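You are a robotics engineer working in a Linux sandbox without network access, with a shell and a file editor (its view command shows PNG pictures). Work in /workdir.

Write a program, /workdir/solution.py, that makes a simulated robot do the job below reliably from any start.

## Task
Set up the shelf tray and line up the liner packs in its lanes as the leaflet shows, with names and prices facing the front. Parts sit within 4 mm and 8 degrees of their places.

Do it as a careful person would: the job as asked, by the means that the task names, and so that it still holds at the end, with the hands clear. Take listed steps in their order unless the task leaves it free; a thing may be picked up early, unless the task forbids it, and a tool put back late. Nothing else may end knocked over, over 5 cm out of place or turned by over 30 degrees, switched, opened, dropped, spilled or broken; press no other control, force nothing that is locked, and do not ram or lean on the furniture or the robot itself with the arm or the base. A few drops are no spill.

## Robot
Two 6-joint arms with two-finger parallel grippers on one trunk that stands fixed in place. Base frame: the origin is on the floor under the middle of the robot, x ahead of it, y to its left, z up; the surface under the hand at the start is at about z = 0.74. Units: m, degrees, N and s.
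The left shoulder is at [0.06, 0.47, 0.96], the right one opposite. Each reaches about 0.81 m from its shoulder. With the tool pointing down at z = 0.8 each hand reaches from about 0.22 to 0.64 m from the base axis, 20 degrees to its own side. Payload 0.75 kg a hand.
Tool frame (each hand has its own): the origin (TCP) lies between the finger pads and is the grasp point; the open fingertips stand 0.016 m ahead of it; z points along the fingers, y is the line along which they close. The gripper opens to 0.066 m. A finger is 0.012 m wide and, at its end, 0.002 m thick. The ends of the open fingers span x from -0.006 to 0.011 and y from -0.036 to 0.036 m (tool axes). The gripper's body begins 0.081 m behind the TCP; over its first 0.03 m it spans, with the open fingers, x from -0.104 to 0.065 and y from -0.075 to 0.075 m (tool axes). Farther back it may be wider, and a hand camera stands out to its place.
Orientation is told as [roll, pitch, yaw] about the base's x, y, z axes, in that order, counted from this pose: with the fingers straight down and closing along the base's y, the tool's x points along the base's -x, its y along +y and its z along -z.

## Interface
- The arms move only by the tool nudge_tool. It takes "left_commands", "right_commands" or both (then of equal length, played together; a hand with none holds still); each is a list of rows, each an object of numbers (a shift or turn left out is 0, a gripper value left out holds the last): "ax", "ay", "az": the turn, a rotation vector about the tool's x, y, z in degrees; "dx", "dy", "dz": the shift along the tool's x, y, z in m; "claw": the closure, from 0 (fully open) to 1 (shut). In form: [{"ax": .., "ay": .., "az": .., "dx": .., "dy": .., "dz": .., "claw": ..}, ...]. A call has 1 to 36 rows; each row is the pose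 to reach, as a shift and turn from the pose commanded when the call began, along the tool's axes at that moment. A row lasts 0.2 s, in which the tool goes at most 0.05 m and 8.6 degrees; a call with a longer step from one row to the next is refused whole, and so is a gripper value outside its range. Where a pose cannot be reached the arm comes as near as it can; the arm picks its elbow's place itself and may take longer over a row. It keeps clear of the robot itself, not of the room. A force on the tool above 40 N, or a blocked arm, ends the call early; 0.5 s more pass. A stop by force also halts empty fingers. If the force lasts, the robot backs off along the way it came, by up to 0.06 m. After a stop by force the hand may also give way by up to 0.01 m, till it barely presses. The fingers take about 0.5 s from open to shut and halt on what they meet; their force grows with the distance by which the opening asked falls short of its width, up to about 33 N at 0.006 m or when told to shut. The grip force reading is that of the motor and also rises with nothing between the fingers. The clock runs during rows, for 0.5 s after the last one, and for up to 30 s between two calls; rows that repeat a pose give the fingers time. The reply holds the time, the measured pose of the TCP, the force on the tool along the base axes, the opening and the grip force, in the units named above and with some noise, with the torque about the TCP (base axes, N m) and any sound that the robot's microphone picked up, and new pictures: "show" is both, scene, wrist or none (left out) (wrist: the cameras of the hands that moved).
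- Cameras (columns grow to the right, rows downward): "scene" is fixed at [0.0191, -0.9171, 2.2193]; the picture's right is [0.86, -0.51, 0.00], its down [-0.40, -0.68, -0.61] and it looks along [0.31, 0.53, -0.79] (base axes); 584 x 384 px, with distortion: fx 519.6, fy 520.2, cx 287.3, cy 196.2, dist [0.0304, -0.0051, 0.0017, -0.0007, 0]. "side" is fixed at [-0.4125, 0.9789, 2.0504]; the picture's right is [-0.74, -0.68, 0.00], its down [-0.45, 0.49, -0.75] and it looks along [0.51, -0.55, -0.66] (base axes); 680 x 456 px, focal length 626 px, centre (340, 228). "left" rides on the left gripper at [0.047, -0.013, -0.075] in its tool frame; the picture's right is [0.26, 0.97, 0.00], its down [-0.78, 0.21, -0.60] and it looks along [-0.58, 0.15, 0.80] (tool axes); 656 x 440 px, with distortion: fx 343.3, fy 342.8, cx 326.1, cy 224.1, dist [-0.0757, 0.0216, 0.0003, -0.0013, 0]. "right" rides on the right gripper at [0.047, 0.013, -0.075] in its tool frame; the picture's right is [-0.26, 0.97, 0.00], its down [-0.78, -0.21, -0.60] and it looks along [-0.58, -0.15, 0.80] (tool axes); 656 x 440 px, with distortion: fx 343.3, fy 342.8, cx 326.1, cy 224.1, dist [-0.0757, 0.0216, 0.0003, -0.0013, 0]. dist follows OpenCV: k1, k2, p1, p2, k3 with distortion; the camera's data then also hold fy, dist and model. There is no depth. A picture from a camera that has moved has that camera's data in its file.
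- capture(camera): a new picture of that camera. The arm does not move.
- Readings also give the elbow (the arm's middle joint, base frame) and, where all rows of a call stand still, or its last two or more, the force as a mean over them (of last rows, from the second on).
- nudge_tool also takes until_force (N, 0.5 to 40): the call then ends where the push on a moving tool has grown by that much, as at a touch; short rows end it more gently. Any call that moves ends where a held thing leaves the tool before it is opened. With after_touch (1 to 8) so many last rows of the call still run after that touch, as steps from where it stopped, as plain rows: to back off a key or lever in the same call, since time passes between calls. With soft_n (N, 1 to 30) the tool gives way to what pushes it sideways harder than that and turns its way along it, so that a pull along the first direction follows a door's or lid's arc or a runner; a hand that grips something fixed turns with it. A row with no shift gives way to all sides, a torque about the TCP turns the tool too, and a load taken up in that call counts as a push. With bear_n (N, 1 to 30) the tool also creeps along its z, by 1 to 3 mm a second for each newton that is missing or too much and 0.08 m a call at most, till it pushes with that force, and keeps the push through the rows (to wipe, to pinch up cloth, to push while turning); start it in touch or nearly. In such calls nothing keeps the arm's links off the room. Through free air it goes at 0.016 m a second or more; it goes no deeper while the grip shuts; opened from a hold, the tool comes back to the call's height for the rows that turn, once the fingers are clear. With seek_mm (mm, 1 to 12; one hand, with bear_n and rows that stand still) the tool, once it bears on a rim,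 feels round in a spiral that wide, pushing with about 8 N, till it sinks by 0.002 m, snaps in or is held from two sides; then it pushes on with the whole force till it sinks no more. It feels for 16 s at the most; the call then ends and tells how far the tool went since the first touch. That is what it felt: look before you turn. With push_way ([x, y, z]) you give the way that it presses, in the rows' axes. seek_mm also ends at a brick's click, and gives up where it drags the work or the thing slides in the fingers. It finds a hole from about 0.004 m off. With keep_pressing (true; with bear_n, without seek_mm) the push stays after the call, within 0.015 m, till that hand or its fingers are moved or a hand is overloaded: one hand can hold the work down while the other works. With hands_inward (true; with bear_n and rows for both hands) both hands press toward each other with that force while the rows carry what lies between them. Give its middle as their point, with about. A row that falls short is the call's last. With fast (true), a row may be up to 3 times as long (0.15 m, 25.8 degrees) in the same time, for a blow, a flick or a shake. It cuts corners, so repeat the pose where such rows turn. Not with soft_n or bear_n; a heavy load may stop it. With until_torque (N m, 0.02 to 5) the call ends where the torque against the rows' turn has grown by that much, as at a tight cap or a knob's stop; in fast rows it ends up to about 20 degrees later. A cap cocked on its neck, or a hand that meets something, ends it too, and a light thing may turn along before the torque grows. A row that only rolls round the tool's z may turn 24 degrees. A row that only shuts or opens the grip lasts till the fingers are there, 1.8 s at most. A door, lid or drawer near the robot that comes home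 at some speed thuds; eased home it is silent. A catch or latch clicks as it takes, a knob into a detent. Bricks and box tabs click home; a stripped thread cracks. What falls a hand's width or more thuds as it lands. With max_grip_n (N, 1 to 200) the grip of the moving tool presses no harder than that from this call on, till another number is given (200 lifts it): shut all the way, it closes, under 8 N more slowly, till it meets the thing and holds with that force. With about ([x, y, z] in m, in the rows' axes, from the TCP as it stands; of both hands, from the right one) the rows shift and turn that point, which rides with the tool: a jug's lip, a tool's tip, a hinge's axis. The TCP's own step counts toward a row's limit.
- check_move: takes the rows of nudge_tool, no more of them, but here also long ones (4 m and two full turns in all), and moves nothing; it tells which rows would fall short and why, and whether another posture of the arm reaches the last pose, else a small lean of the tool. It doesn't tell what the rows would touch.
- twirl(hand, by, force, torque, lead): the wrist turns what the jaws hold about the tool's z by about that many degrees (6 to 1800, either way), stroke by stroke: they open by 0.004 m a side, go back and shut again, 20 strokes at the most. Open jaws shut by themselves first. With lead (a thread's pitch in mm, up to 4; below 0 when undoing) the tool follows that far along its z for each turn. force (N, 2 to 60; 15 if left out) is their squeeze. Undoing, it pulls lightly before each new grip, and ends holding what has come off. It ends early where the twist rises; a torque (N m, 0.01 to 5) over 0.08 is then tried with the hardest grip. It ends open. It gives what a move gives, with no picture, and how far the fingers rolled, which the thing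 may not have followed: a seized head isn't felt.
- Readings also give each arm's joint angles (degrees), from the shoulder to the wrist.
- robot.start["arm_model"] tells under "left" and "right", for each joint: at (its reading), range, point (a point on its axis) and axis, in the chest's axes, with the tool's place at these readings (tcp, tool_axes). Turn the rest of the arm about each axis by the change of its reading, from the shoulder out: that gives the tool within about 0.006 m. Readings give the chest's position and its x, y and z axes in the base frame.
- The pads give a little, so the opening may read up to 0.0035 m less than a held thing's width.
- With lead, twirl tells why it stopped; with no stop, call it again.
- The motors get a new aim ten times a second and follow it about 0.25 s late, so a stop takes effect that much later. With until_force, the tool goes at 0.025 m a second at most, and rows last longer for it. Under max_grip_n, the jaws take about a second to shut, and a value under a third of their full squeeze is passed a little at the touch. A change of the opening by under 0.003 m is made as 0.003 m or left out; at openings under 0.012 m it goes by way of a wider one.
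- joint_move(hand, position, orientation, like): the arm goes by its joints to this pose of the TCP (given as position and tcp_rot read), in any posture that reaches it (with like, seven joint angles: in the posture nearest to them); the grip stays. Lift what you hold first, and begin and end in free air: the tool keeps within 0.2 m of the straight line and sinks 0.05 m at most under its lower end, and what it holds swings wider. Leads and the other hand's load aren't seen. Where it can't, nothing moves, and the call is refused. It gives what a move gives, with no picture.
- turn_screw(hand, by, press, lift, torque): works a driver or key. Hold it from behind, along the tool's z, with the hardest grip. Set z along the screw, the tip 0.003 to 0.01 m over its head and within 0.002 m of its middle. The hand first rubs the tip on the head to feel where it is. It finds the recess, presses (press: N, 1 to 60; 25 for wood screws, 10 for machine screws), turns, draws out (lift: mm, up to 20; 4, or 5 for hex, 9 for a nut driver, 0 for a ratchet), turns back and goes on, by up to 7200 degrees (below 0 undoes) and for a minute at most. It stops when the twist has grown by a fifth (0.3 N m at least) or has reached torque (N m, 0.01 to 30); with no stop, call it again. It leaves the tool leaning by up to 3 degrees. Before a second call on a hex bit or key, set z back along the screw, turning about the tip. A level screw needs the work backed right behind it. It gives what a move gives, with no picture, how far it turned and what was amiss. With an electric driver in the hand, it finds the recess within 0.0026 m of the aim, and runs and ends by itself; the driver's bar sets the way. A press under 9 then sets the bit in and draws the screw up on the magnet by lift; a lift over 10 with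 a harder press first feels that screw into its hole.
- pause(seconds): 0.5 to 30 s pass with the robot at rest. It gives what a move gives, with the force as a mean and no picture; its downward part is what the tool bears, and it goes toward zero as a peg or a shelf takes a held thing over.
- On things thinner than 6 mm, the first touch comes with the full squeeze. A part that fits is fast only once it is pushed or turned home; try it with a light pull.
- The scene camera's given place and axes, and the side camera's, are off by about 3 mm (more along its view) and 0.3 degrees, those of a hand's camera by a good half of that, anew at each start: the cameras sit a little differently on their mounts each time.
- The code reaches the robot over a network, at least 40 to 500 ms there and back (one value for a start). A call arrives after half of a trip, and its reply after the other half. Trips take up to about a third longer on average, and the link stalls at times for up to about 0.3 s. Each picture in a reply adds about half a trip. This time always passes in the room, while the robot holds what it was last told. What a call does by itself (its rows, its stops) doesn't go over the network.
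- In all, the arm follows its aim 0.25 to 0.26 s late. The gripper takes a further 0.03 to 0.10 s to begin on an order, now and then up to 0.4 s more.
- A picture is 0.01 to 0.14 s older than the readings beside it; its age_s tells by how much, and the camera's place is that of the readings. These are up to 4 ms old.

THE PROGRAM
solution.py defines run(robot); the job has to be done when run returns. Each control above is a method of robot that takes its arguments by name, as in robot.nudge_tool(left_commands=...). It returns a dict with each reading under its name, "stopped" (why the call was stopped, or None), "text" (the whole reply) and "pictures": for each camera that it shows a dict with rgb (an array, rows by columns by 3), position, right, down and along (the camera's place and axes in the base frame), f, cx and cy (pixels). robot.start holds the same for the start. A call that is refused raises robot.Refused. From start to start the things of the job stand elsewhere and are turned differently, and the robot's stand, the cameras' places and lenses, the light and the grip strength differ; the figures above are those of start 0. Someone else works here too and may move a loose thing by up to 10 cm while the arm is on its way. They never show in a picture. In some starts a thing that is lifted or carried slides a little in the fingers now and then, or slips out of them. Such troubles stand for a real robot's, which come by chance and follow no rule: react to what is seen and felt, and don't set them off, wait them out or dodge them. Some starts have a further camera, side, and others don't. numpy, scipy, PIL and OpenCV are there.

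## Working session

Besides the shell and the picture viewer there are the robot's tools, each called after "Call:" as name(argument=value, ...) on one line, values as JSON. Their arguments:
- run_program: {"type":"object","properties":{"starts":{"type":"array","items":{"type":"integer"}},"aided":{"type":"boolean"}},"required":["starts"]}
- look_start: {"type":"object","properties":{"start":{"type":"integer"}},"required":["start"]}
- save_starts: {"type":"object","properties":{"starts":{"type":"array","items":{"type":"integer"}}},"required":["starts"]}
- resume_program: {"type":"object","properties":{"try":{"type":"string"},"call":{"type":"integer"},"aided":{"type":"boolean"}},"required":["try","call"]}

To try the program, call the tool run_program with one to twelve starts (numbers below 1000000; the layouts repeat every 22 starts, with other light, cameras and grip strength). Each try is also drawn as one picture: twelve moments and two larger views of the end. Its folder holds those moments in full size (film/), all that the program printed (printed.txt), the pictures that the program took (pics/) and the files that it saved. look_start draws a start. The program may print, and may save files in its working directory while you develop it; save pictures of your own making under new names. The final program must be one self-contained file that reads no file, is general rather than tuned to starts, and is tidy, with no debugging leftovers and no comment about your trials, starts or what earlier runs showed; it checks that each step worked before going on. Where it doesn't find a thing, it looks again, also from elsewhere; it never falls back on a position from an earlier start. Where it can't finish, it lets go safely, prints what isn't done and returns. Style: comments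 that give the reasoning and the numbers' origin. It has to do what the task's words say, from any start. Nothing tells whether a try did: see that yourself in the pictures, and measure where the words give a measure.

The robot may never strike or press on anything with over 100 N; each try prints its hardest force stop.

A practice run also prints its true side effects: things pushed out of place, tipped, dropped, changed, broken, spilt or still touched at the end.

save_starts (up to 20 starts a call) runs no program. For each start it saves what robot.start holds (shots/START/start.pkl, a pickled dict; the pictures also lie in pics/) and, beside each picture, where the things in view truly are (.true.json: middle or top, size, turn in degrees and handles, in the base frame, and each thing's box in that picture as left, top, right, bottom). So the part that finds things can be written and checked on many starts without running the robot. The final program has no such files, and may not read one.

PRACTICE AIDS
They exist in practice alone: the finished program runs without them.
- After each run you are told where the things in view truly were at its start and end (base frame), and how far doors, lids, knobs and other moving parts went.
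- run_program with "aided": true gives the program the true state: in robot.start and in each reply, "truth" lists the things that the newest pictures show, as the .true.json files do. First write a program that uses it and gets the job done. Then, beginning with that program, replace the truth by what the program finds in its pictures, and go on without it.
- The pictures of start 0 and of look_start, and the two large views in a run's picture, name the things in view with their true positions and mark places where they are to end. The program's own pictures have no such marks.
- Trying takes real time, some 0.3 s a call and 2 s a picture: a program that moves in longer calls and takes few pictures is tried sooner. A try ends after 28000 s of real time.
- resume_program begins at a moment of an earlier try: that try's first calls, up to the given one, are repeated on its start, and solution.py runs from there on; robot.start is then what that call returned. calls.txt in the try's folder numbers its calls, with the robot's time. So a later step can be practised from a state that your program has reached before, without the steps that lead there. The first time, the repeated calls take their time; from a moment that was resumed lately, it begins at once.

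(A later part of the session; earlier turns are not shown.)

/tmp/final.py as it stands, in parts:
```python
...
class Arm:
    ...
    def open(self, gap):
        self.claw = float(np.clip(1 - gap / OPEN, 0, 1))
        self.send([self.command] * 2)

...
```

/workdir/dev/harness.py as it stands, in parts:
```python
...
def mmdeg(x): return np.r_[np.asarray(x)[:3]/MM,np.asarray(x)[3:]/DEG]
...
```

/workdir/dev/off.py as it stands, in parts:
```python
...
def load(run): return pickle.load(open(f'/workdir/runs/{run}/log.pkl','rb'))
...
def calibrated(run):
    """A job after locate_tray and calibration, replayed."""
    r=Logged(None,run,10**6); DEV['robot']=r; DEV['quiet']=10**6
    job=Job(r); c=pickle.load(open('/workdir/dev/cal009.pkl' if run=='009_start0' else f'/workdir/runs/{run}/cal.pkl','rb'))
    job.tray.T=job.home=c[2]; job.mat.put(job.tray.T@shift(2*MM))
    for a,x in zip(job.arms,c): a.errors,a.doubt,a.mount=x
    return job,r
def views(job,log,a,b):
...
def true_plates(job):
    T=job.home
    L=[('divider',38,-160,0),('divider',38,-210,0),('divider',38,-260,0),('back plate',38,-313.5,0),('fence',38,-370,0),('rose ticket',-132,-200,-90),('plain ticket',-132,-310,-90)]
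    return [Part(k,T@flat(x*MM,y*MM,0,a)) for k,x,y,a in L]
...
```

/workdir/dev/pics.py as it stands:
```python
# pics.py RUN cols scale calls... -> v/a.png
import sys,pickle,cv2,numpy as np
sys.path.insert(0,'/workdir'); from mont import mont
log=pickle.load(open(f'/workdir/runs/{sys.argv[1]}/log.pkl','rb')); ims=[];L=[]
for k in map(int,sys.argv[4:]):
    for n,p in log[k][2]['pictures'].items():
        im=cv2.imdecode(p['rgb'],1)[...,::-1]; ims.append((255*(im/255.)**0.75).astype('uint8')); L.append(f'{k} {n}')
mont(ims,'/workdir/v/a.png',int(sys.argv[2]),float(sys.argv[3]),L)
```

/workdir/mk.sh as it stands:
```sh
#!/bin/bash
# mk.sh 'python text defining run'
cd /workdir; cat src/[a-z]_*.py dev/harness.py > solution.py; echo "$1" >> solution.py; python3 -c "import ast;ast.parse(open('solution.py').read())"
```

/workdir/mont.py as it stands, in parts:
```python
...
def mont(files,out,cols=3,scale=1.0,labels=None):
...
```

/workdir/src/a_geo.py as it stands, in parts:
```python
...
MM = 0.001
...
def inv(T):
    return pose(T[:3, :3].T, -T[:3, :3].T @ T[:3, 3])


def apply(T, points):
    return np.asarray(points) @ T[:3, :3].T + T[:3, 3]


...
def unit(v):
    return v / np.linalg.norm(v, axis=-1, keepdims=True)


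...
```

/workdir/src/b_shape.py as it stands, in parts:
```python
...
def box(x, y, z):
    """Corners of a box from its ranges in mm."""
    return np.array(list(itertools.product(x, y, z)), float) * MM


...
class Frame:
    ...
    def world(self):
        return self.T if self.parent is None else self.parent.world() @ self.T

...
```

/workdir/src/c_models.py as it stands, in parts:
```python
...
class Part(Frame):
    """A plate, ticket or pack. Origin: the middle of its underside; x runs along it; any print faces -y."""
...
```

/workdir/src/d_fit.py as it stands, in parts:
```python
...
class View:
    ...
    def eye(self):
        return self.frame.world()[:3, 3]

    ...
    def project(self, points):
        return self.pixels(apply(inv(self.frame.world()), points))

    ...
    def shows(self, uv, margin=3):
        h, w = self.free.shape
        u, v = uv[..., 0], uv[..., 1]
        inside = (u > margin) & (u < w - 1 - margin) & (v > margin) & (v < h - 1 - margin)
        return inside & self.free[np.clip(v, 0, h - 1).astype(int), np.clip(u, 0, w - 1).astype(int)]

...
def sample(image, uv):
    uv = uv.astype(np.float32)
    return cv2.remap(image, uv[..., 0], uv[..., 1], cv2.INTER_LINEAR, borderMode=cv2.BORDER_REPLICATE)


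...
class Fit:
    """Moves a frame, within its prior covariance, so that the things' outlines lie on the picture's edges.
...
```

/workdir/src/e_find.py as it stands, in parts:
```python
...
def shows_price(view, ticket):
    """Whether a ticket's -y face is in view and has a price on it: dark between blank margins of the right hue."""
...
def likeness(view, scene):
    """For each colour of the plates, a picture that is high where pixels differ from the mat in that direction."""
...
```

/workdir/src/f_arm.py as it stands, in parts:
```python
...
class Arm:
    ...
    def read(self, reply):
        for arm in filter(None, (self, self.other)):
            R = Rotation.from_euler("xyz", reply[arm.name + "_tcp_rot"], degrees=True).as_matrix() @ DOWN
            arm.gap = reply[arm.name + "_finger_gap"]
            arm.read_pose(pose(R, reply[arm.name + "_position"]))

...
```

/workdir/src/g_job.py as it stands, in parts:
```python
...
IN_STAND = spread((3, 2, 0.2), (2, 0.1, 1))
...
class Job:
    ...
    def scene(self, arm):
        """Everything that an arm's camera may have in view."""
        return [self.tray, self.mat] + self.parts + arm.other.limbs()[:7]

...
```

View /workdir/runs/057_start162/film.png

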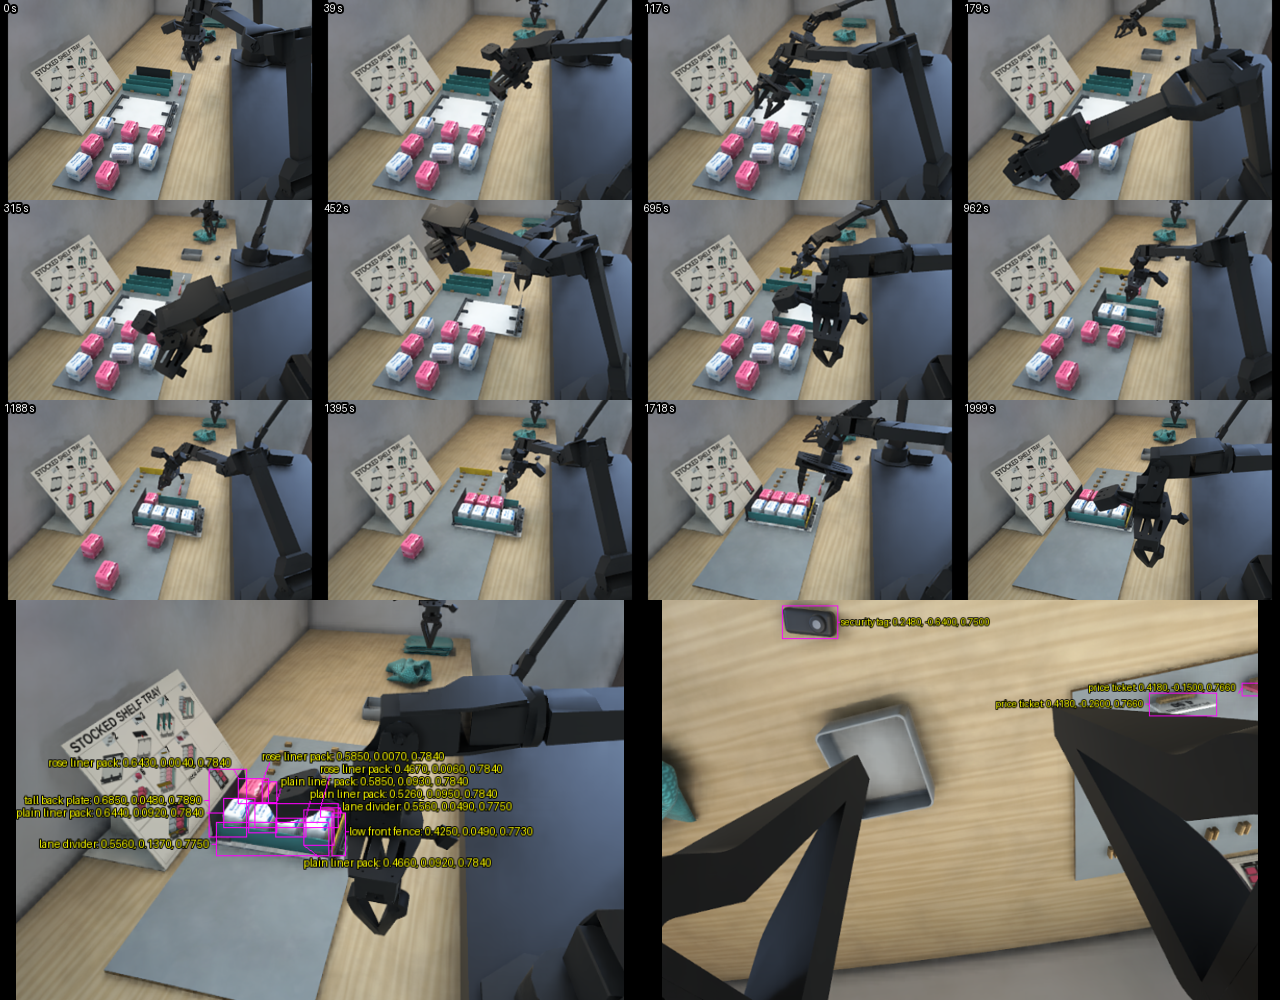

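```bash
cd /workdir && ./mk.sh 'def run(robot): dev_run(robot,main,bad=1,file=1)' && ls runs/057_start162/pics | tail -20 && grep -c . runs/057_start162/calls.txt
```

```text
857_right.json
857_right.png
859_left.json
859_left.png
861_left.json
861_left.png
864_left.json
864_left.png
866_right.json
866_right.png
868_right.json
868_right.png
870_right.json
870_right.png
872_left.json
872_left.png
874_left.json
874_left.png
876_left.json
876_left.png
818
```

Call:
run_program(starts=[162], aided=true)

```text
start 162: the program ran to its end; ended at 2207 s after 930 calls; force stops 0; side effects: none; picture: runs/058_start162/film.png
truly, at the start (base frame, m): lane divider middle [0.588, -0.11, 0.769], turned -90.0 degrees; lane divider middle [0.588, -0.16, 0.769], turned -90.0 degrees; lane divider middle [0.588, -0.21, 0.769], turned -90.0 degrees; tall back plate middle [0.588, -0.264, 0.783], turned 0.0 degrees; low front fence middle [0.588, -0.32, 0.767], turned 0.0 degrees; plain liner pack middle [0.657, 0.414, 0.778], turned -101.0 degrees; plain liner pack middle [0.658, 0.215, 0.778], turned -86.0 degrees; plain liner pack middle [0.54, 0.328, 0.778], turned 13.0 degrees; plain liner pack middle [0.448, 0.32, 0.778], turned -93.0 degrees; price ticket middle [0.418, -0.26, 0.766], turned -90.0 degrees; rose liner pack middle [0.658, 0.32, 0.778], turned -96.0 degrees; rose liner pack middle [0.553, 0.425, 0.778], turned -92.0 degrees; rose liner pack middle [0.553, 0.215, 0.778], turned -91.0 degrees; rose liner pack middle [0.448, 0.215, 0.778], turned -96.0 degrees; price ticket middle [0.418, -0.15, 0.766], turned -90.0 degrees; shelf tray middle [0.55, 0.05, 0.757], turned -90.0 degrees
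truly, at the end (base frame, m): lane divider middle [0.557, 0.049, 0.775], turned -90.0 degrees; lane divider middle [0.558, -0.039, 0.775], turned -90.0 degrees; lane divider middle [0.558, 0.138, 0.775], turned -90.0 degrees; tall back plate middle [0.687, 0.048, 0.789], turned 90.0 degrees; low front fence middle [0.427, 0.047, 0.773], turned 90.0 degrees; plain liner pack middle [0.528, 0.092, 0.784], turned -89.0 degrees; plain liner pack middle [0.468, 0.092, 0.784], turned -89.0 degrees; plain liner pack middle [0.586, 0.093, 0.784], turned -89.0 degrees; plain liner pack middle [0.645, 0.092, 0.784], turned -89.0 degrees; price ticket middle [0.418, -0.26, 0.766], turned -90.0 degrees; rose liner pack middle [0.469, 0.005, 0.784], turned -89.0 degrees; rose liner pack middle [0.588, 0.004, 0.784], turned -90.0 degrees; rose liner pack middle [0.645, 0.004, 0.784], turned -89.0 degrees; rose liner pack middle [0.528, 0.004, 0.784], turned -89.0 degrees; price ticket middle [0.418, -0.15, 0.766], turned -90.0 degrees; security tag middle [0.248, -0.64, 0.75], turned -110.0 degrees
[398] FORGET plain pack[653,414,748,-101] 
[797] FREE HANDS after Stuck('no plain ticket is to be seen')
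[863] FREE HANDS after Stuck('no plain ticket is to be seen')
[928] FREE HANDS after Stuck('no plain ticket is to be seen')
Not finished: no plain ticket is to be seen.
Not in place: plain ticket, rose ticket.
calls 930 time 2206.6 cpu 94
```

```bash
cd /workdir && cat runs/058_start162/say.txt | cut -c1-170 | awk 'NR<45' ; echo ...; tail -30 runs/058_start162/say.txt | cut -c1-170; ls runs/058_start162/states; ls dev | tr '\n' ' '
```

```text
[3]     fit tray BAD 0.12 n=7 moved [ 0.9 -0.9  0.   0.   0.  -0.1] sd [2.5 5.6 0.1 0.  0.  1.5]
[3]     fit tray BAD 0.17 n=10 moved [ 0.6 -1.2  0.   0.   0.  -0.4] sd [2.  4.2 0.1 0.  0.  1.2]
[3]     fit tray BAD 0.15 n=9 moved [ 2.2  1.4 -0.  -0.  -0.  -0. ] sd [1.5 4.7 0.1 0.  0.  1. ]
[3]     fit tray BAD 0.12 n=7 moved [-1.9 -0.4  0.   0.  -0.  -0.5] sd [1.7 5.8 0.1 0.  0.  1.1]
[3]     fit tray BAD 0.11 n=7 moved [ 3.3 -0.  -0.   0.  -0.   0.2] sd [1.5 6.  0.1 0.  0.  1.4]
[3]     fit tray BAD 0.17 n=11 moved [-0.3 -0.1 -0.  -0.  -0.   1. ] sd [1.7 5.4 0.1 0.  0.  0.9]
[3]     fit tray BAD 0.08 n=5 moved [ 1.3 -0.1  0.  -0.  -0.  -0.4] sd [2.1 5.9 0.1 0.  0.  1.8]
[3]     fit tray BAD 0.06 n=4 moved [ 1.2  0.2 -0.  -0.   0.  -0.1] sd [2.2 5.8 0.1 0.  0.  1.8]
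[3]     fit tray BAD 0.12 n=7 moved [-1.6  0.2 -0.  -0.  -0.   0.4] sd [2.3 5.7 0.1 0.  0.  1.7]
[3]     fit tray BAD 0.05 n=3 moved [ 0.4  0.7 -0.  -0.   0.   0.2] sd [2.3 5.7 0.1 0.  0.  1.9]
[3]     fit tray BAD 0.12 n=9 moved [ 1.7  2.5 -0.   0.   0.   0.7] sd [1.6 1.8 0.1 0.  0.  0.9]
[3]     fit tray BAD 0.14 n=9 moved [-0.1  1.2 -0.  -0.   0.   0.7] sd [2.  4.6 0.1 0.  0.  1.5]
[4] tray at [546.9  47.2] 0.08865794188334854
[20] calibrated left [ 0.2  0.1  0.2 -0.4  0.8  1.2] [-3.6 -2.5  1.7] mount [ 1.9 -1.2  0.3  0.1  0.   0. ]
[39] calibrated right [-0.1 -0.3  0.5  0.4  0.7 -1.3] [-0.6 -0.6  1.2] mount [ 0.6  1.5 -2.3  0.   0.  -0. ]
[52]     fit rose ticket BAD 0.00 n=0 moved [0. 0. 0. 0. 0. 0.] sd [3.  5.  0.2 1.  0.1 7.1]
[52]     fit rose ticket BAD 0.00 n=0 moved [0. 0. 0. 0. 0. 0.] sd [13.5  5.6  0.2  1.   0.1  5.2]
[52]     fit rose ticket BAD 0.00 n=0 moved [0. 0. 0. 0. 0. 0.] sd [10.   6.9  0.2  1.   0.1  5.7]
[52]     fit rose ticket BAD 0.00 n=0 moved [0. 0. 0. 0. 0. 0.] sd [14.9  6.1  0.2  1.   0.1  5. ]
[52]     fit plain ticket BAD 0.00 n=0 moved [ 1.  -7.8  0.   0.1  0.  -2.7] sd [9.5 6.  0.2 1.  0.1 9.3]
[52]     fit plain ticket BAD 0.00 n=0 moved [0. 0. 0. 0. 0. 0.] sd [11.   5.9  0.2  1.   0.1 10. ]
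[52]     fit plain ticket BAD 0.00 n=0 moved [ 1.5 -8.6 -0.  -0.  -0.  -3.4] sd [5.6 6.6 0.2 1.  0.1 7.9]
[54]     fit rose ticket BAD 0.00 n=0 moved [0. 0. 0. 0. 0. 0.] sd [9.7 4.7 0.2 1.  0.1 5.8]
[54]     fit rose ticket BAD 0.00 n=0 moved [0. 0. 0. 0. 0. 0.] sd [11.6  5.3  0.2  1.   0.1  5.5]
[54]     fit rose ticket BAD 0.00 n=0 moved [0. 0. 0. 0. 0. 0.] sd [13.5  5.8  0.2  1.   0.1  5.2]
[54]     fit plain ticket BAD 0.70 n=16 moved [ 0.   3.7  0.  -0.1 -0.   1.4] sd [8.9 0.7 0.2 1.  0.1 0.7]
[54]     fit plain ticket BAD 0.67 n=12 moved [ 4.8  5.4  0.  -0.1 -0.   5.9] sd [1.  0.7 0.2 1.  0.1 1.3]
[54]     fit plain ticket BAD 0.25 n=7 moved [-0.   5.9  0.  -0.1  0.  -1.8] sd [3.3 1.4 0.2 1.  0.1 3.6]
[54]     fit plain ticket BAD 0.67 n=12 moved [ 4.2  4.9  0.  -0.1 -0.   5. ] sd [1.  0.7 0.2 1.  0.1 1.3]
[54]     fit plain ticket BAD 0.40 n=4 moved [ 0.  -0.5 -0.   0.   0.  -1.7] sd [12.7  2.   0.2  1.   0.1  7.9]
[57]     fit plain ticket BAD 0.60 n=15 moved [ -0.  -10.1  -0.    0.2   0.   -0.4] sd [5.  0.7 0.2 1.  0.1 0.7]
[60]     fit plain ticket BAD 0.00 n=0 moved [10.8  2.1 -0.  -0.1  0.   0.4] sd [8.8 5.2 0.2 1.  0.1 9. ]
[60]     fit plain ticket BAD 0.00 n=0 moved [0. 0. 0. 0. 0. 0.] sd [11.9  6.5  0.2  1.   0.1 10.5]
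[60]     fit plain ticket BAD 0.08 n=2 moved [-0.   2.4  0.  -0.1  0.  -1.3] sd [5.6 2.5 0.2 1.  0.1 5.6]
[60]     fit plain ticket BAD 0.28 n=5 moved [-0.6  4.3  0.  -0.1 -0.  -2. ] sd [12.4  1.   0.2  1.   0.1  1.8]
[60]     fit plain ticket BAD 0.00 n=0 moved [0. 0. 0. 0. 0. 0.] sd [11.6  6.8  0.2  1.   0.1 10.3]
[62]     fit rose ticket BAD 0.00 n=0 moved [0. 0. 0. 0. 0. 0.] sd [3.2 5.1 0.2 1.  0.1 7.2]
[62]     fit plain ticket BAD 0.00 n=0 moved [-1.4 -6.6 -0.   0.1 -0.  -0. ] sd [8.8 4.8 0.2 1.  0.1 9. ]
[62]     fit plain ticket BAD 0.25 n=4 moved [-0.2  0.6  0.  -0.  -0.  -3.6] sd [11.9  1.2  0.2  1.   0.1  2.6]
[62]     fit plain ticket BAD 0.00 n=0 moved [0. 0. 0. 0. 0. 0.] sd [5.3 5.6 0.2 1.  0.1 7.8]
[62]     fit plain ticket BAD 0.00 n=0 moved [ 1.4 -7.7 -0.   0.1  0.  -0. ] sd [6.1 6.2 0.2 1.  0.1 6.4]
[62]     fit plain ticket BAD 0.00 n=0 moved [0. 0. 0. 0. 0. 0.] sd [12.   4.6  0.2  1.   0.1 10.5]
[62]     fit plain ticket BAD 0.18 n=4 moved [ 0.3  1.6  0.  -0.1 -0.   2.8] sd [9.  2.3 0.2 1.  0.1 6.5]
[65]     fit plain ticket BAD 0.30 n=6 moved [ 0.2  2.5  0.  -0.   0.   3.5] sd [9.8 1.  0.2 1.  0.1 3.5]
...
[890]     fit plain ticket BAD 0.00 n=0 moved [0. 0. 0. 0. 0. 0.] sd [5.7 4.9 0.2 1.  0.1 7.9]
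[895]     fit plain ticket BAD 0.00 n=0 moved [0. 0. 0. 0. 0. 0.] sd [10.6  5.5  0.2  1.   0.1  9.8]
[895]     fit plain ticket BAD 0.00 n=0 moved [0. 0. 0. 0. 0. 0.] sd [3.8 2.9 0.2 1.  0.1 6.9]
[895]     fit plain ticket BAD 0.91 n=10 moved [ 1.8  3.8  0.  -0.2  0.  -1.8] sd [1.8 0.8 0.2 1.  0.1 1.8]
[895]     fit plain ticket BAD 0.00 n=0 moved [0. 0. 0. 0. 0. 0.] sd [5.8 3.1 0.2 1.  0.1 6.5]
[895]     fit plain ticket BAD 0.21 n=3 moved [-0.2  5.3  0.  -0.1 -0.   2.5] sd [10.9  1.   0.2  1.   0.1  4.1]
[900]     fit plain ticket BAD 0.31 n=4 moved [ 0.1  4.4  0.  -0.1  0.  -1.6] sd [12.5  1.1  0.2  1.   0.1  4.9]
[902]     fit plain ticket BAD 0.15 n=4 moved [-5.7  2.6  0.  -0.1  0.   1.7] sd [2.  1.9 0.2 1.  0.1 9. ]
[902]     fit plain ticket BAD 0.69 n=18 moved [-0.2 -9.9 -0.   0.3 -0.   1. ] sd [13.   0.7  0.2  1.   0.1  0.9]
[902]     fit plain ticket BAD 0.00 n=0 moved [ 3.9  0.7  0.  -0.1  0.  -0.5] sd [12.   3.2  0.2  1.   0.1 10.5]
[902]     fit plain ticket BAD 0.00 n=0 moved [-9.3  2.8 -0.  -0.  -0.  -0. ] sd [12.6  6.9  0.2  1.   0.1 10.9]
[904]     fit plain ticket BAD 0.73 n=11 moved [-0.1  3.9  0.  -0.1  0.  -0.7] sd [12.   0.8  0.2  1.   0.1  2. ]
[904]     fit plain ticket BAD 0.00 n=0 moved [0. 0. 0. 0. 0. 0.] sd [4.2 5.6 0.2 1.  0.1 6.8]
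[904]     fit plain ticket BAD 0.00 n=0 moved [0. 0. 0. 0. 0. 0.] sd [7.  4.1 0.2 1.  0.1 6.3]
[904]     fit plain ticket BAD 0.00 n=0 moved [0. 0. 0. 0. 0. 0.] sd [6.4 5.9 0.2 1.  0.1 6.4]
[904]     fit plain ticket BAD 0.00 n=0 moved [0. 0. 0. 0. 0. 0.] sd [7.  4.5 0.2 1.  0.1 6.2]
[906]     fit plain ticket BAD 0.00 n=0 moved [-0.4  3.4 -0.  -0.1 -0.   0.7] sd [6.  5.1 0.2 1.  0.1 8. ]
[908]     fit plain ticket BAD 0.73 n=8 moved [-0.   2.9  0.  -0.1  0.  -0.3] sd [10.9  0.8  0.2  1.   0.1  2.1]
[908]     fit plain ticket BAD 0.00 n=0 moved [0. 0. 0. 0. 0. 0.] sd [10.   4.1  0.2  1.   0.1  9.5]
[908]     fit plain ticket BAD 0.00 n=0 moved [ 0.  0.  0.  0.  0. -0.] sd [10.9  3.7  0.2  1.   0.1 10. ]
[908]     fit plain ticket BAD 0.56 n=10 moved [ 0.1 -0.5 -0.   0.   0.  -3.9] sd [9.3 0.9 0.2 1.  0.1 2.3]
[908]     fit plain ticket BAD 0.00 n=0 moved [0. 0. 0. 0. 0. 0.] sd [7.5 6.4 0.2 1.  0.1 8.5]
[914]     fit plain ticket BAD 0.00 n=0 moved [0. 0. 0. 0. 0. 0.] sd [11.8  5.3  0.2  1.   0.1 10.4]
[914]     fit plain ticket BAD 0.00 n=0 moved [0. 0. 0. 0. 0. 0.] sd [10.6  6.7  0.2  1.   0.1  9.8]
[916]     fit plain ticket BAD 0.06 n=1 moved [-1.  -3.1 -0.   0.  -0.   4.1] sd [10.9  3.9  0.2  1.   0.1  7.9]
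[926]     fit plain ticket BAD 0.00 n=0 moved [0. 0. 0. 0. 0. 0.] sd [10.8  5.8  0.2  1.   0.1  9.9]
[928]     fit plain ticket BAD 0.10 n=1 moved [ 0.2  0.5  0.  -0.   0.  -0.2] sd [9.3 3.1 0.2 1.  0.1 5.3]
[928] survey -> 14 missing ['plain ticket']
[928] FREE HANDS after Stuck('no plain ticket is to be seen')
[928] FREE HANDS after None
114.pkl
133.pkl
191.pkl
259.pkl
285.pkl
310.pkl
348.pkl
382.pkl
517.pkl
566.pkl
602.pkl
640.pkl
675.pkl
726.pkl
749.pkl
773.pkl
797.pkl
arm0.py ba.pkl ba.py base.py cal.pkl cal009.pkl e1.py e2.py ed.py ef.py fake.py geo.py grab.py harness.py kin.py mounts.pkl moves.py off.py peek.pkl peek.txt pics.py plan1.py plan2.py plan3.py t1.py t10.py t100.py t101.py t102.py t103.py t104.py t105.py t106.pkl t106.py t107.py t108.py t109.py t11.py t110.py t111.py t112.py t113.py t114.py t115.py t116.py t117.py t118.py t119.py t12.py t120.py t13.py t130.py t131.py t132.py t133.py t134.py t135.py t136.py t137.py t138.py t139.py t14.py t140.py t15.py t16.py t17.py t18.pkl t18.py t19.py t2.py t20.py t21.py t22.py t23.py t24.py t25.py t26.py t27.py t28.py t29.py t3.py t30.py t31.py t32.py t33.py t34.py t35.py t36.py t37.py t38.py t4.py t40.py t41.py t42.py t43.py t44.py t45.py t46.py t47.py t48.py t49.py t5.py t50.py t51.py t52.py t53.py t54.py t55.py t6.py t60.py t61.py t62.py t63.py t64.py t65.py t66.py t67.py t68.py t69.py t7.py t70.py t71.py t72.py t73.py t74.py t75.py t76.py t77.py t78.py t79.py t8.py t80.py t81.py t82.py t83.py t84.py t85.py t86.py t87.py t9.py t90.py t91.py t92.py t93.py t94.py t95.py t96.py t97.py t98.py t99.py tl.py traym.py variants.py vz.py x1.py x_body.txt 
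```

```bash
cd /workdir && grep "plain ticket BAD" runs/058_start162/say.txt | awk '$6>0.5' | cut -c1-150 | head -60; cat dev/vz.py; cat dev/t138.py dev/t139.py dev/t140.py | cut -c1-220; python3 dev/pics.py 058_start162 2 1.0 54 57 60 62
```

```text
[54]     fit plain ticket BAD 0.70 n=16 moved [ 0.   3.7  0.  -0.1 -0.   1.4] sd [8.9 0.7 0.2 1.  0.1 0.7]
[54]     fit plain ticket BAD 0.67 n=12 moved [ 4.8  5.4  0.  -0.1 -0.   5.9] sd [1.  0.7 0.2 1.  0.1 1.3]
[54]     fit plain ticket BAD 0.67 n=12 moved [ 4.2  4.9  0.  -0.1 -0.   5. ] sd [1.  0.7 0.2 1.  0.1 1.3]
[57]     fit plain ticket BAD 0.60 n=15 moved [ -0.  -10.1  -0.    0.2   0.   -0.4] sd [5.  0.7 0.2 1.  0.1 0.7]
[73]     fit plain ticket BAD 0.83 n=10 moved [ 2.2  2.4  0.  -0.1 -0.  -0.7] sd [1.5 1.  0.2 1.  0.1 3.2]
[75]     fit plain ticket BAD 0.56 n=18 moved [ 0.  11.1  0.  -0.2  0.  -0.3] sd [10.9  0.7  0.2  1.   0.1  0.9]
[83]     fit plain ticket BAD 1.00 n=10 moved [ 0.   1.1  0.  -0.1  0.  -0.2] sd [8.  0.9 0.2 1.  0.1 2.3]
[92]     fit plain ticket BAD 0.79 n=11 moved [ 0.   4.5  0.  -0.1  0.  -0.4] sd [11.9  0.8  0.2  1.   0.1  1.7]
[92]     fit plain ticket BAD 0.79 n=11 moved [ 0.1  4.2  0.  -0.1  0.  -1.2] sd [10.7  0.8  0.2  1.   0.1  1.6]
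[106]     fit plain ticket BAD 0.56 n=10 moved [  1.4 -10.   -0.    0.2   0.    1.2] sd [1.4 0.7 0.2 1.  0.1 1.2]
[112]     fit plain ticket BAD 0.65 n=11 moved [  0.4 -11.   -0.    0.2  -0.    1.8] sd [1.3 0.8 0.2 1.  0.1 2. ]
[406]     fit plain ticket BAD 0.60 n=9 moved [-0.3 -8.8 -0.   0.1 -0.  -0.2] sd [8.9 0.7 0.2 1.  0.1 1.3]
[406]     fit plain ticket BAD 0.52 n=11 moved [ 0.1  8.1  0.  -0.1 -0.   6.2] sd [10.7  0.7  0.2  1.   0.1  1.4]
[410]     fit plain ticket BAD 0.74 n=17 moved [ -0.2 -12.1  -0.    0.2  -0.    3.5] sd [15.2  0.7  0.2  1.   0.1  0.9]
[412]     fit plain ticket BAD 0.73 n=11 moved [ 2.3  0.3 -0.  -0.  -0.   0.2] sd [2.  0.7 0.2 1.  0.1 1.5]
[418]     fit plain ticket BAD 0.58 n=15 moved [ 0.1  4.4  0.  -0.2 -0.   0.7] sd [11.7  0.8  0.2  1.   0.1  1.4]
[422]     fit plain ticket BAD 1.00 n=10 moved [ 0.8 -4.1 -0.   0.2  0.   2.1] sd [9.7 0.9 0.2 1.  0.1 2.1]
[426]     fit plain ticket BAD 0.71 n=17 moved [ 0.3  9.2  0.  -0.2 -0.   1.9] sd [10.2  0.7  0.2  1.   0.1  1.1]
[434]     fit plain ticket BAD 0.60 n=6 moved [-0.1  2.3  0.  -0.   0.  -4.4] sd [8.4 0.9 0.2 1.  0.1 2.7]
[434]     fit plain ticket BAD 0.60 n=6 moved [-0.   2.2  0.  -0.   0.  -3.1] sd [6.6 0.9 0.2 1.  0.1 2.7]
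[438]     fit plain ticket BAD 0.64 n=21 moved [ -0.3 -10.6  -0.    0.2  -0.   -2.6] sd [1.1 0.6 0.2 1.  0.1 0.5]
[440]     fit plain ticket BAD 0.67 n=12 moved [ 0.4 -8.6 -0.   0.2  0.  -7.7] sd [12.6  0.7  0.2  1.   0.1  1.4]
[440]     fit plain ticket BAD 0.67 n=12 moved [ -2.6 -10.5  -0.    0.2   0.   -3.7] sd [1.5 0.7 0.2 1.  0.1 1.4]
[442]     fit plain ticket BAD 0.71 n=10 moved [ 0.   3.2  0.  -0.1 -0.   1.6] sd [10.7  0.8  0.2  1.   0.1  1.7]
[830]     fit plain ticket BAD 0.67 n=8 moved [ 0.7  2.   0.  -0.   0.  -4.5] sd [1.7 0.8 0.2 1.  0.1 2.1]
[830]     fit plain ticket BAD 0.67 n=8 moved [ 0.1  1.5  0.  -0.   0.  -4.8] sd [1.7 0.8 0.2 1.  0.1 2.1]
[830]     fit plain ticket BAD 0.56 n=10 moved [ 0.1  2.   0.  -0.1  0.   0.8] sd [8.9 1.  0.2 1.  0.1 2.7]
[839]     fit plain ticket BAD 0.77 n=10 moved [ 0.1  3.3  0.  -0.1 -0.   2.5] sd [10.7  0.8  0.2  1.   0.1  1.8]
[841]     fit plain ticket BAD 0.64 n=7 moved [ 0.4  4.5  0.  -0.1  0.  -0.2] sd [12.   0.9  0.2  1.   0.1  3.1]
[841]     fit plain ticket BAD 0.64 n=7 moved [ 0.1  4.2  0.  -0.1 -0.   0.4] sd [10.9  0.9  0.2  1.   0.1  2.6]
[855]     fit plain ticket BAD 0.59 n=10 moved [ 1.2  1.9  0.  -0.1 -0.  -0.5] sd [10.2  0.8  0.2  1.   0.1  2.1]
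[863]     fit plain ticket BAD 0.69 n=11 moved [ 0.  -0.1 -0.   0.   0.  -0.1] sd [10.   0.9  0.2  1.   0.1  3.1]
[871]     fit plain ticket BAD 0.62 n=8 moved [ 0.5  2.3  0.  -0.1  0.  -4.3] sd [5.1 1.  0.2 1.  0.1 2.2]
[888]     fit plain ticket BAD 0.71 n=20 moved [ 0.  10.1  0.  -0.5 -0.   0.4] sd [4.  0.6 0.2 1.  0.1 0.5]
[895]     fit plain ticket BAD 0.91 n=10 moved [ 1.8  3.8  0.  -0.2  0.  -1.8] sd [1.8 0.8 0.2 1.  0.1 1.8]
[902]     fit plain ticket BAD 0.69 n=18 moved [-0.2 -9.9 -0.   0.3 -0.   1. ] sd [13.   0.7  0.2  1.   0.1  0.9]
[904]     fit plain ticket BAD 0.73 n=11 moved [-0.1  3.9  0.  -0.1  0.  -0.7] sd [12.   0.8  0.2  1.   0.1  2. ]
[908]     fit plain ticket BAD 0.73 n=8 moved [-0.   2.9  0.  -0.1  0.  -0.3] sd [10.9  0.8  0.2  1.   0.1  2.1]
[908]     fit plain ticket BAD 0.56 n=10 moved [ 0.1 -0.5 -0.   0.   0.  -3.9] sd [9.3 0.9 0.2 1.  0.1 2.3]
import sys,pickle,time,glob,json,os
sys.path[:0]=['/workdir','/workdir/dev']
from mont import mont
for _f in sorted(glob.glob('/workdir/src/[a-z]_*.py')): exec(compile(open(_f).read(),_f,'exec'),globals())
np.set_printoptions(precision=2,suppress=True,linewidth=220)
def draw(view,outl=None,s=1,extra=(),wire=()):
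    im=cv2.resize((255*(np.clip(view.rgb[...,::-1],0,255)/255.)**0.7).astype('uint8'),None,fx=s,fy=s,interpolation=cv2.INTER_CUBIC)
    im[cv2.resize((~view.free).astype('uint8'),None,fx=s,fy=s,interpolation=cv2.INTER_NEAREST)>0,0]=120
    for o in (outl if isinstance(outl,list) else [outl]):
      if o is not None and len(o.thing):
        m=o.misfit() if hasattr(o,'edge') else None
        for i,p in enumerate(view.project(o.points())):
            c=(0,255,255) if m is None else ((0,255,0) if abs(m[i])<1.2 and o.clarity[i]>0.3 else (0,0,255))
            cv2.circle(im,tuple(np.round((p*s+(s-1)/2)*16).astype(int)),14,c,-1,cv2.LINE_AA,4)
    for P in list(extra)+[apply(t.world(),t.shape.samples) for t in wire]:
        for p in view.project(P):
            if abs(p).max()<2000: cv2.circle(im,tuple(np.round((p*s+(s-1)/2)*16).astype(int)),14,(0,255,255),-1,cv2.LINE_AA,4)
    return im
def mmdeg(x): return np.r_[np.asarray(x)[:3]/MM,np.asarray(x)[3:]/DEG]
exec(open('/workdir/dev/off.py').read())
out=[]
for run in sorted(glob.glob('/workdir/runs/048_*')+glob.glob('/workdir/runs/055_*')+glob.glob('/workdir/runs/053_*'))[int(sys.argv[1])::2]:
    run=os.path.basename(run); log=load(run); M=meas(run); seen=set()
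    for m in M:
        if m['call'] in seen or not m['before']['parts']: continue
        own=m['part'] is not None and m['before']['parts'][m['part']][0].endswith('ticket')
        if not own and m['part'] is None: continue
        seen.add(m['call'])
        job,arm,view,part=rebuild(log,m)
        for t in job.parts:
            if not t.kind.endswith('ticket') or t.parent in [a.tool for a in job.arms]: continue
            if run=='055_start138' and t.kind[0]=='p': continue
            pts=apply(t.world(),box((-28,28),(0,),(14,36)))
            if not view.shows(view.project(pts)).all(): continue
            if t is part: ok=m['ok']; t.put(m['T'],t.parent)
            else: ok=job.measure(view,arm,t)
            if not ok: continue
            T=t.world(); d=apply(inv(T),view.eye()); front=d[1]<0
            if not front: T=T@flat(0,0,0,180)
            g=box(np.arange(-36,36.1,.5),(-1.5,),np.arange(44,-6.1,-.5)).reshape(145,101,3).transpose(1,0,2)
            out.append(dict(run=run,call=m['call'],kind=t.kind,front=front,own=t is part,tray=t.parent is job.tray,dir=-abs(unit(d)[1]),dist=np.linalg.norm(d),
                 face=sample(view.rgb,view.project(apply(T,g))).astype(np.float16)))
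    print(run,len(out),flush=True)
pickle.dump(out,open(f'/tmp/tick{sys.argv[1]}.pkl','wb'))
import pickle,numpy as np,cv2,sys
sys.path.insert(0,'/workdir'); from mont import mont
D=pickle.load(open('/tmp/tick0.pkl','rb'))+pickle.load(open('/tmp/tick1.pkl','rb'))
xs=np.arange(-36,36.1,.5); zs=np.arange(44,-6.1,-.5)
def patch(d,x,z): return d['face'][np.ix_((zs>=z[0])&(zs<=z[1]),(xs>=x[0])&(xs<=x[1]))][...,1].astype(float).mean()
def old(d): return patch(d,(-10,10),(14,20))/((patch(d,(-23,-21),(14,20))+patch(d,(21,23),(14,20)))/2)
def new(d,z=(16,23)): return patch(d,(-10,10),z)/min(patch(d,(-22,-19),z),patch(d,(19,22),z))
if __name__=='__main__':
  for kind in('plain','rose'):
    for tray in (False,True):
      for front in (True,False):
        for lo,hi in((-.2,-.12),(-.3,-.2),(-1,-.3)):
            S=[d for d in D if d['kind'].startswith(kind) and d['tray']==tray and d['front']==front and lo<d['dir']<=hi]
            if S: print(kind,'tray' if tray else 'mat ','front' if front else 'back ',(lo,hi),len(S),'own',sum(d['own'] for d in S),'old',np.percentile([old(d) for d in S],[0,5,50,95,100]).round(2),'new',np.percentile([n
  S=[d for d in D if d['own']]; rng=np.random.default_rng(0); S=[S[i] for i in rng.choice(len(S),24,False)]
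  mont([cv2.resize(np.clip(d['face'].astype(float)*1.2,0,255).astype('uint8')[...,::-1],None,fx=1.4,fy=1.4) for d in S],'/workdir/v/a.png',6,1,[f"{d['dir']:.2f} {new(d):.2f} {'F' if d['front'] else 'B'}" for d in S])
exec(open('/workdir/dev/t139.py').read().split("if __name__")[0])
import itertools
def P(d,x,z,c): return d['face'][np.ix_((zs>=z[0])&(zs<=z[1]),(xs>=x[0])&(xs<=x[1]))].astype(float).mean((0,1))@c
S=[d for d in D if not d['tray'] and d['dir']<-.15]
F=np.array([d['front'] for d in S]); dr=np.array([d['dir'] for d in S]); own=np.array([d['own'] for d in S])
for c,z,m in itertools.product(([0,1,0],[1,1,1]),((16,23),(18,24),(19,25)),((19,22),(17,20),(16,18))):
    v=np.array([P(d,(-10,10),z,c)/min(P(d,(-m[1],-m[0]),z,c),P(d,m,z,c)) for d in S])
    print(c,z,m,'back',np.sort(v[~F])[[0,1,2,10]].round(2),'own max',v[own&F].max().round(2),'front<-.2 pct',np.percentile(v[F&(dr<-.2)],[50,80,95]).round(2),'front>-.2',np.percentile(v[F&(dr>-.2)],[20,50,80]).round(2))
```

View /workdir/v/a.png

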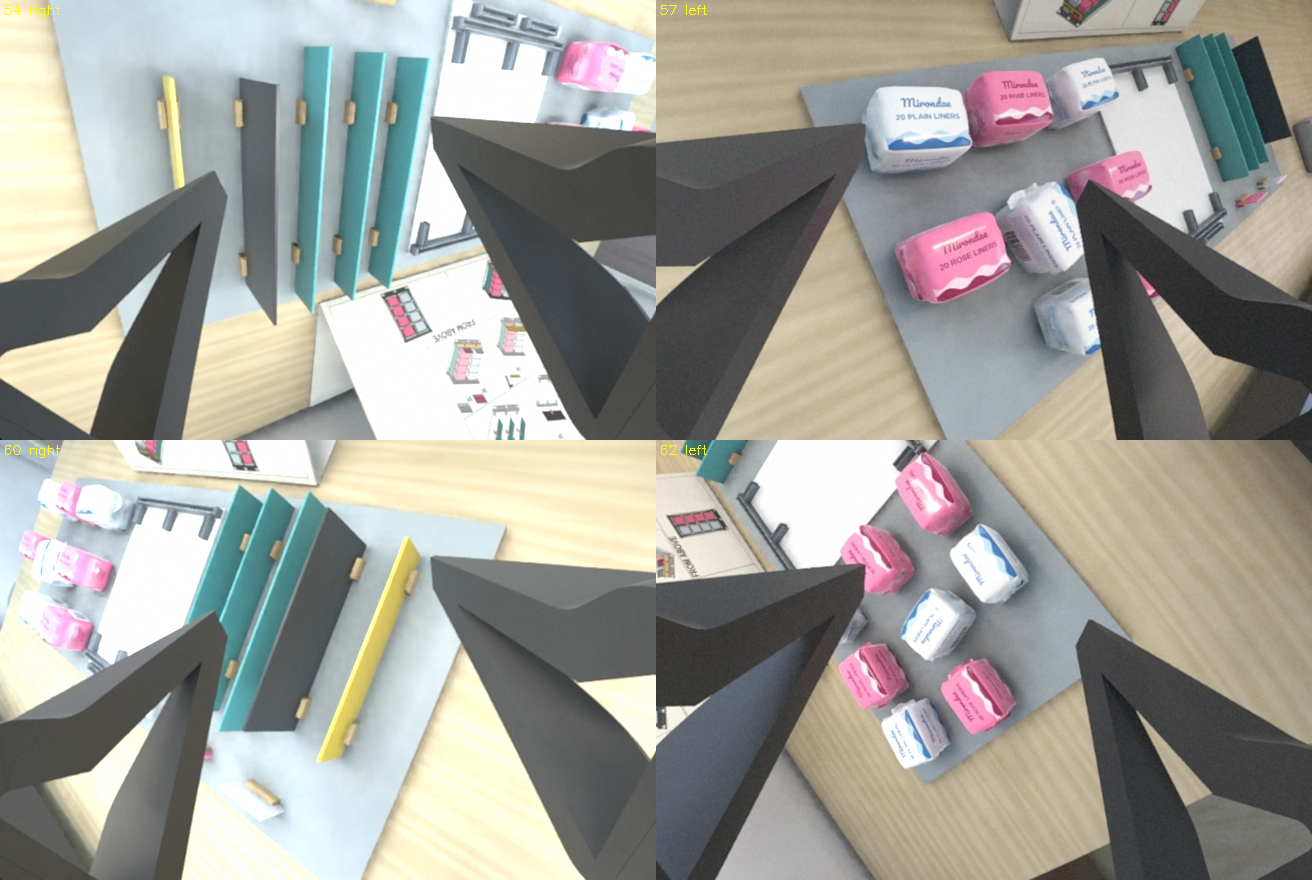

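```bash
cd /workdir && cat > dev/t141.py <<'E'
exec(open('/workdir/dev/off.py').read())
run=sys.argv[1]; log=load(run); job,r=calibrated(run)
TP=true_plates(job); tick=TP[-1]
ims=[];L=[]
for a,b in ((40,114),(797,930)):
  for k,arm,view in views(job,log,a,b):
    pts=apply(tick.world(),box((-28,28),(0,),(10,36)))
    if not view.shows(view.project(pts)).all() or (apply(inv(view.frame.world()),pts)[:,2]<0).any(): continue
    d=apply(inv(tick.world()),view.eye()); 
    t=Part(tick.kind,tick.T.copy()); scene=[job.tray,job.mat]+TP[:-1]+[t]
    f=Fit(view,[t],scene,t,IN_STAND)
    like=likeness(view,scene[:-1])['plain']
    top=sample(cv2.dilate(like.astype(np.float32),np.ones((3,3))),view.project(apply(t.world(),box(range(-26,27,2),(0,),(36,))))[None])[0]
    print(k,arm.name,'dist %.2f dir %.2f'%(np.linalg.norm(d),unit(d)[1]),'fit',f.good,round(f.share,2),f.count,mmdeg(f.moved),'sd',np.sqrt(f.covariance[0,0])/MM,'price',shows_price(view,t),'top',np.percentile(top,[10,50,90]).round(2).tolist())
    c=view.project(pts).mean(0).astype(int); im=np.pad(view.rgb,((70,70),(70,70),(0,0)))[c[1]:c[1]+140,c[0]:c[0]+140]
    ims.append(cv2.resize(im.clip(0,255).astype('uint8'),None,fx=1.5,fy=1.5)[...,::-1]); L.append(f'{k} {unit(d)[1]:.2f}')
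mont(ims[:30],'/workdir/v/a.png',6,1,L[:30])
E
python3 dev/t141.py 058_start162
```

```text
44 right dist 0.31 dir 0.38 fit False 0.51 20 [-0.1 -1.2  0.   0.8 -0.  -0.3] sd 0.8539587998918161 price False top [0.34, 0.35, 0.35]
48 right dist 0.40 dir 0.44 fit False 0.38 11 [ 0.4 -1.5  0.   0.9 -0.  -0.1] sd 1.7013883710540454 price False top [0.25, 0.25, 0.25]
57 left dist 0.86 dir 0.19 fit False 0 0 [0. 0. 0. 0. 0. 0.] sd 3.000000001666667 price False top [0.39, 0.43, 0.44]
60 right dist 0.37 dir 0.44 fit False 0.0 0 [ 0.  0.  0.  0. -0. -0.] sd 3.000000001666667 price False top [0.15, 0.15, 0.15]
65 right dist 0.30 dir -0.31 fit True 0.78 21 [ 0.5  0.1  0.  -0.  -0.   0.1] sd 0.5144419832065438 price True top [0.11, 0.11, 0.11]
71 right dist 0.42 dir 0.11 fit False 0.32 7 [ 0.  -1.8  0.   1.2 -0.  -0.1] sd 2.999986020792516 price False top [0.07, 0.07, 0.07]
75 right dist 0.31 dir -0.24 fit False 0.47 14 [-0.2 -0.1 -0.   0.1 -0.   0. ] sd 2.8180818674182535 price True top [0.19, 0.19, 0.19]
81 right dist 0.39 dir 0.00 fit False 0.27 6 [ 0.  -0.4  0.   0.2 -0.  -0.1] sd 2.999999066760604 price False top [0.09, 0.09, 0.09]
85 right dist 0.34 dir -0.28 fit True 0.75 15 [ 0.4 -0.4 -0.   0.3  0.  -0.1] sd 2.0767343043567155 price True top [0.22, 0.23, 0.23]
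87 right dist 0.49 dir -0.24 fit True 0.75 12 [-0.   0.8  0.  -0.5  0.  -0. ] sd 2.999999932016779 price False top [0.19, 0.2, 0.2]
94 right dist 0.42 dir -0.35 fit False 0.53 8 [ 0.  -0.7 -0.   0.5 -0.   0. ] sd 2.9999998148328832 price True top [0.18, 0.18, 0.18]
98 left dist 0.87 dir 0.04 fit False 0 0 [0. 0. 0. 0. 0. 0.] sd 3.000000001666667 price False top [0.49, 0.53, 0.54]
100 left dist 0.79 dir 0.25 fit False 0 0 [0. 0. 0. 0. 0. 0.] sd 3.000000001666667 price False top [0.62, 0.63, 0.65]
110 left dist 0.96 dir 0.06 fit False 0 0 [0. 0. 0. 0. 0. 0.] sd 3.000000001666667 price False top [0.45, 0.49, 0.51]
112 left dist 0.98 dir 0.21 fit False 0 0 [0. 0. 0. 0. 0. 0.] sd 3.000000001666667 price False top [0.53, 0.54, 0.55]
797 left dist 0.63 dir 0.29 fit False 0 0 [0. 0. 0. 0. 0. 0.] sd 3.000000001666667 price False top [0.36, 0.38, 0.39]
804 left dist 0.87 dir 0.26 fit False 0 0 [0. 0. 0. 0. 0. 0.] sd 3.000000001666667 price False top [0.32, 0.33, 0.34]
819 left dist 0.86 dir 0.03 fit False 0 0 [0. 0. 0. 0. 0. 0.] sd 3.000000001666667 price False top [0.21, 0.26, 0.28]
836 left dist 0.59 dir -0.45 fit True 0.71 12 [ 0.   0.6  0.  -0.4 -0.   0.1] sd 1.3248203033279373 price True top [0.42, 0.44, 0.45]
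841 right dist 0.40 dir 0.04 fit True 0.94 16 [ 0.  -1.1  0.   0.7 -0.  -0. ] sd 2.9999993564604344 price False top [0.13, 0.13, 0.13]
847 right dist 0.48 dir -0.26 fit True 0.88 15 [-0.9  1.   0.  -0.6 -0.   0. ] sd 0.9216412853833951 price True top [0.05, 0.05, 0.05]
851 right dist 0.31 dir 0.00 fit True 0.69 24 [-0.  -0.6  0.   0.4 -0.  -0. ] sd 2.9999996918734655 price False top [0.05, 0.05, 0.05]
855 right dist 0.41 dir 0.07 fit False 0.62 8 [ 0.  -1.2  0.   0.7 -0.  -0.1] sd 2.9999998297833685 price False top [0.02, 0.02, 0.02]
857 right dist 0.34 dir -0.28 fit False 0.55 11 [-0.  -0.3 -0.   0.2 -0.   0. ] sd 2.9999993524710833 price True top [0.0, 0.0, 0.0]
869 left dist 0.93 dir 0.17 fit False 0 0 [0. 0. 0. 0. 0. 0.] sd 3.000000001666667 price False top [0.26, 0.29, 0.31]
884 left dist 1.00 dir 0.01 fit False 0 0 [0. 0. 0. 0. 0. 0.] sd 3.000000001666667 price False top [0.21, 0.23, 0.24]
895 left dist 0.63 dir 0.20 fit False 1.0 10 [ 0.   0.1 -0.  -0.1  0.   0. ] sd 2.999998494255774 price False top [0.51, 0.52, 0.54]
906 right dist 0.28 dir 0.00 fit True 0.96 53 [-0.1 -0.6  0.   0.4 -0.   0. ] sd 0.52939586128257 price False top [0.11, 0.11, 0.11]
908 right dist 0.40 dir 0.38 fit False 0.39 11 [-0.  -1.3  0.   0.8 -0.  -0. ] sd 2.9999993890178986 price False top [0.05, 0.05, 0.05]
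914 right dist 0.47 dir -0.07 fit False 0.33 5 [-0.4  0.2  0.  -0.4  0.  -0.1] sd 2.5837889686713824 price False top [0.0, 0.0, 0.0]
916 right dist 0.30 dir -0.14 fit True 0.79 19 [ 0.5  0.2 -0.  -0.1 -0.   0.1] sd 1.9570404856277512 price False top [0.04, 0.04, 0.04]
920 right dist 0.32 dir 0.08 fit False 0.42 10 [-0.7 -1.3  0.   0.8 -0.  -0.1] sd 1.2831324829253783 price False top [0.04, 0.04, 0.04]
922 right dist 0.43 dir -0.24 fit False 0.25 4 [ 0.   0.2  0.  -0.1 -0.   0. ] sd 2.9999999431837843 price True top [0.0, 0.0, 0.0]
926 right dist 0.35 dir -0.21 fit False 0.38 9 [ 0.   0.3  0.  -0.2 -0.   0. ] sd 2.999999822863475 price True top [0.0, 0.0, 0.0]
```

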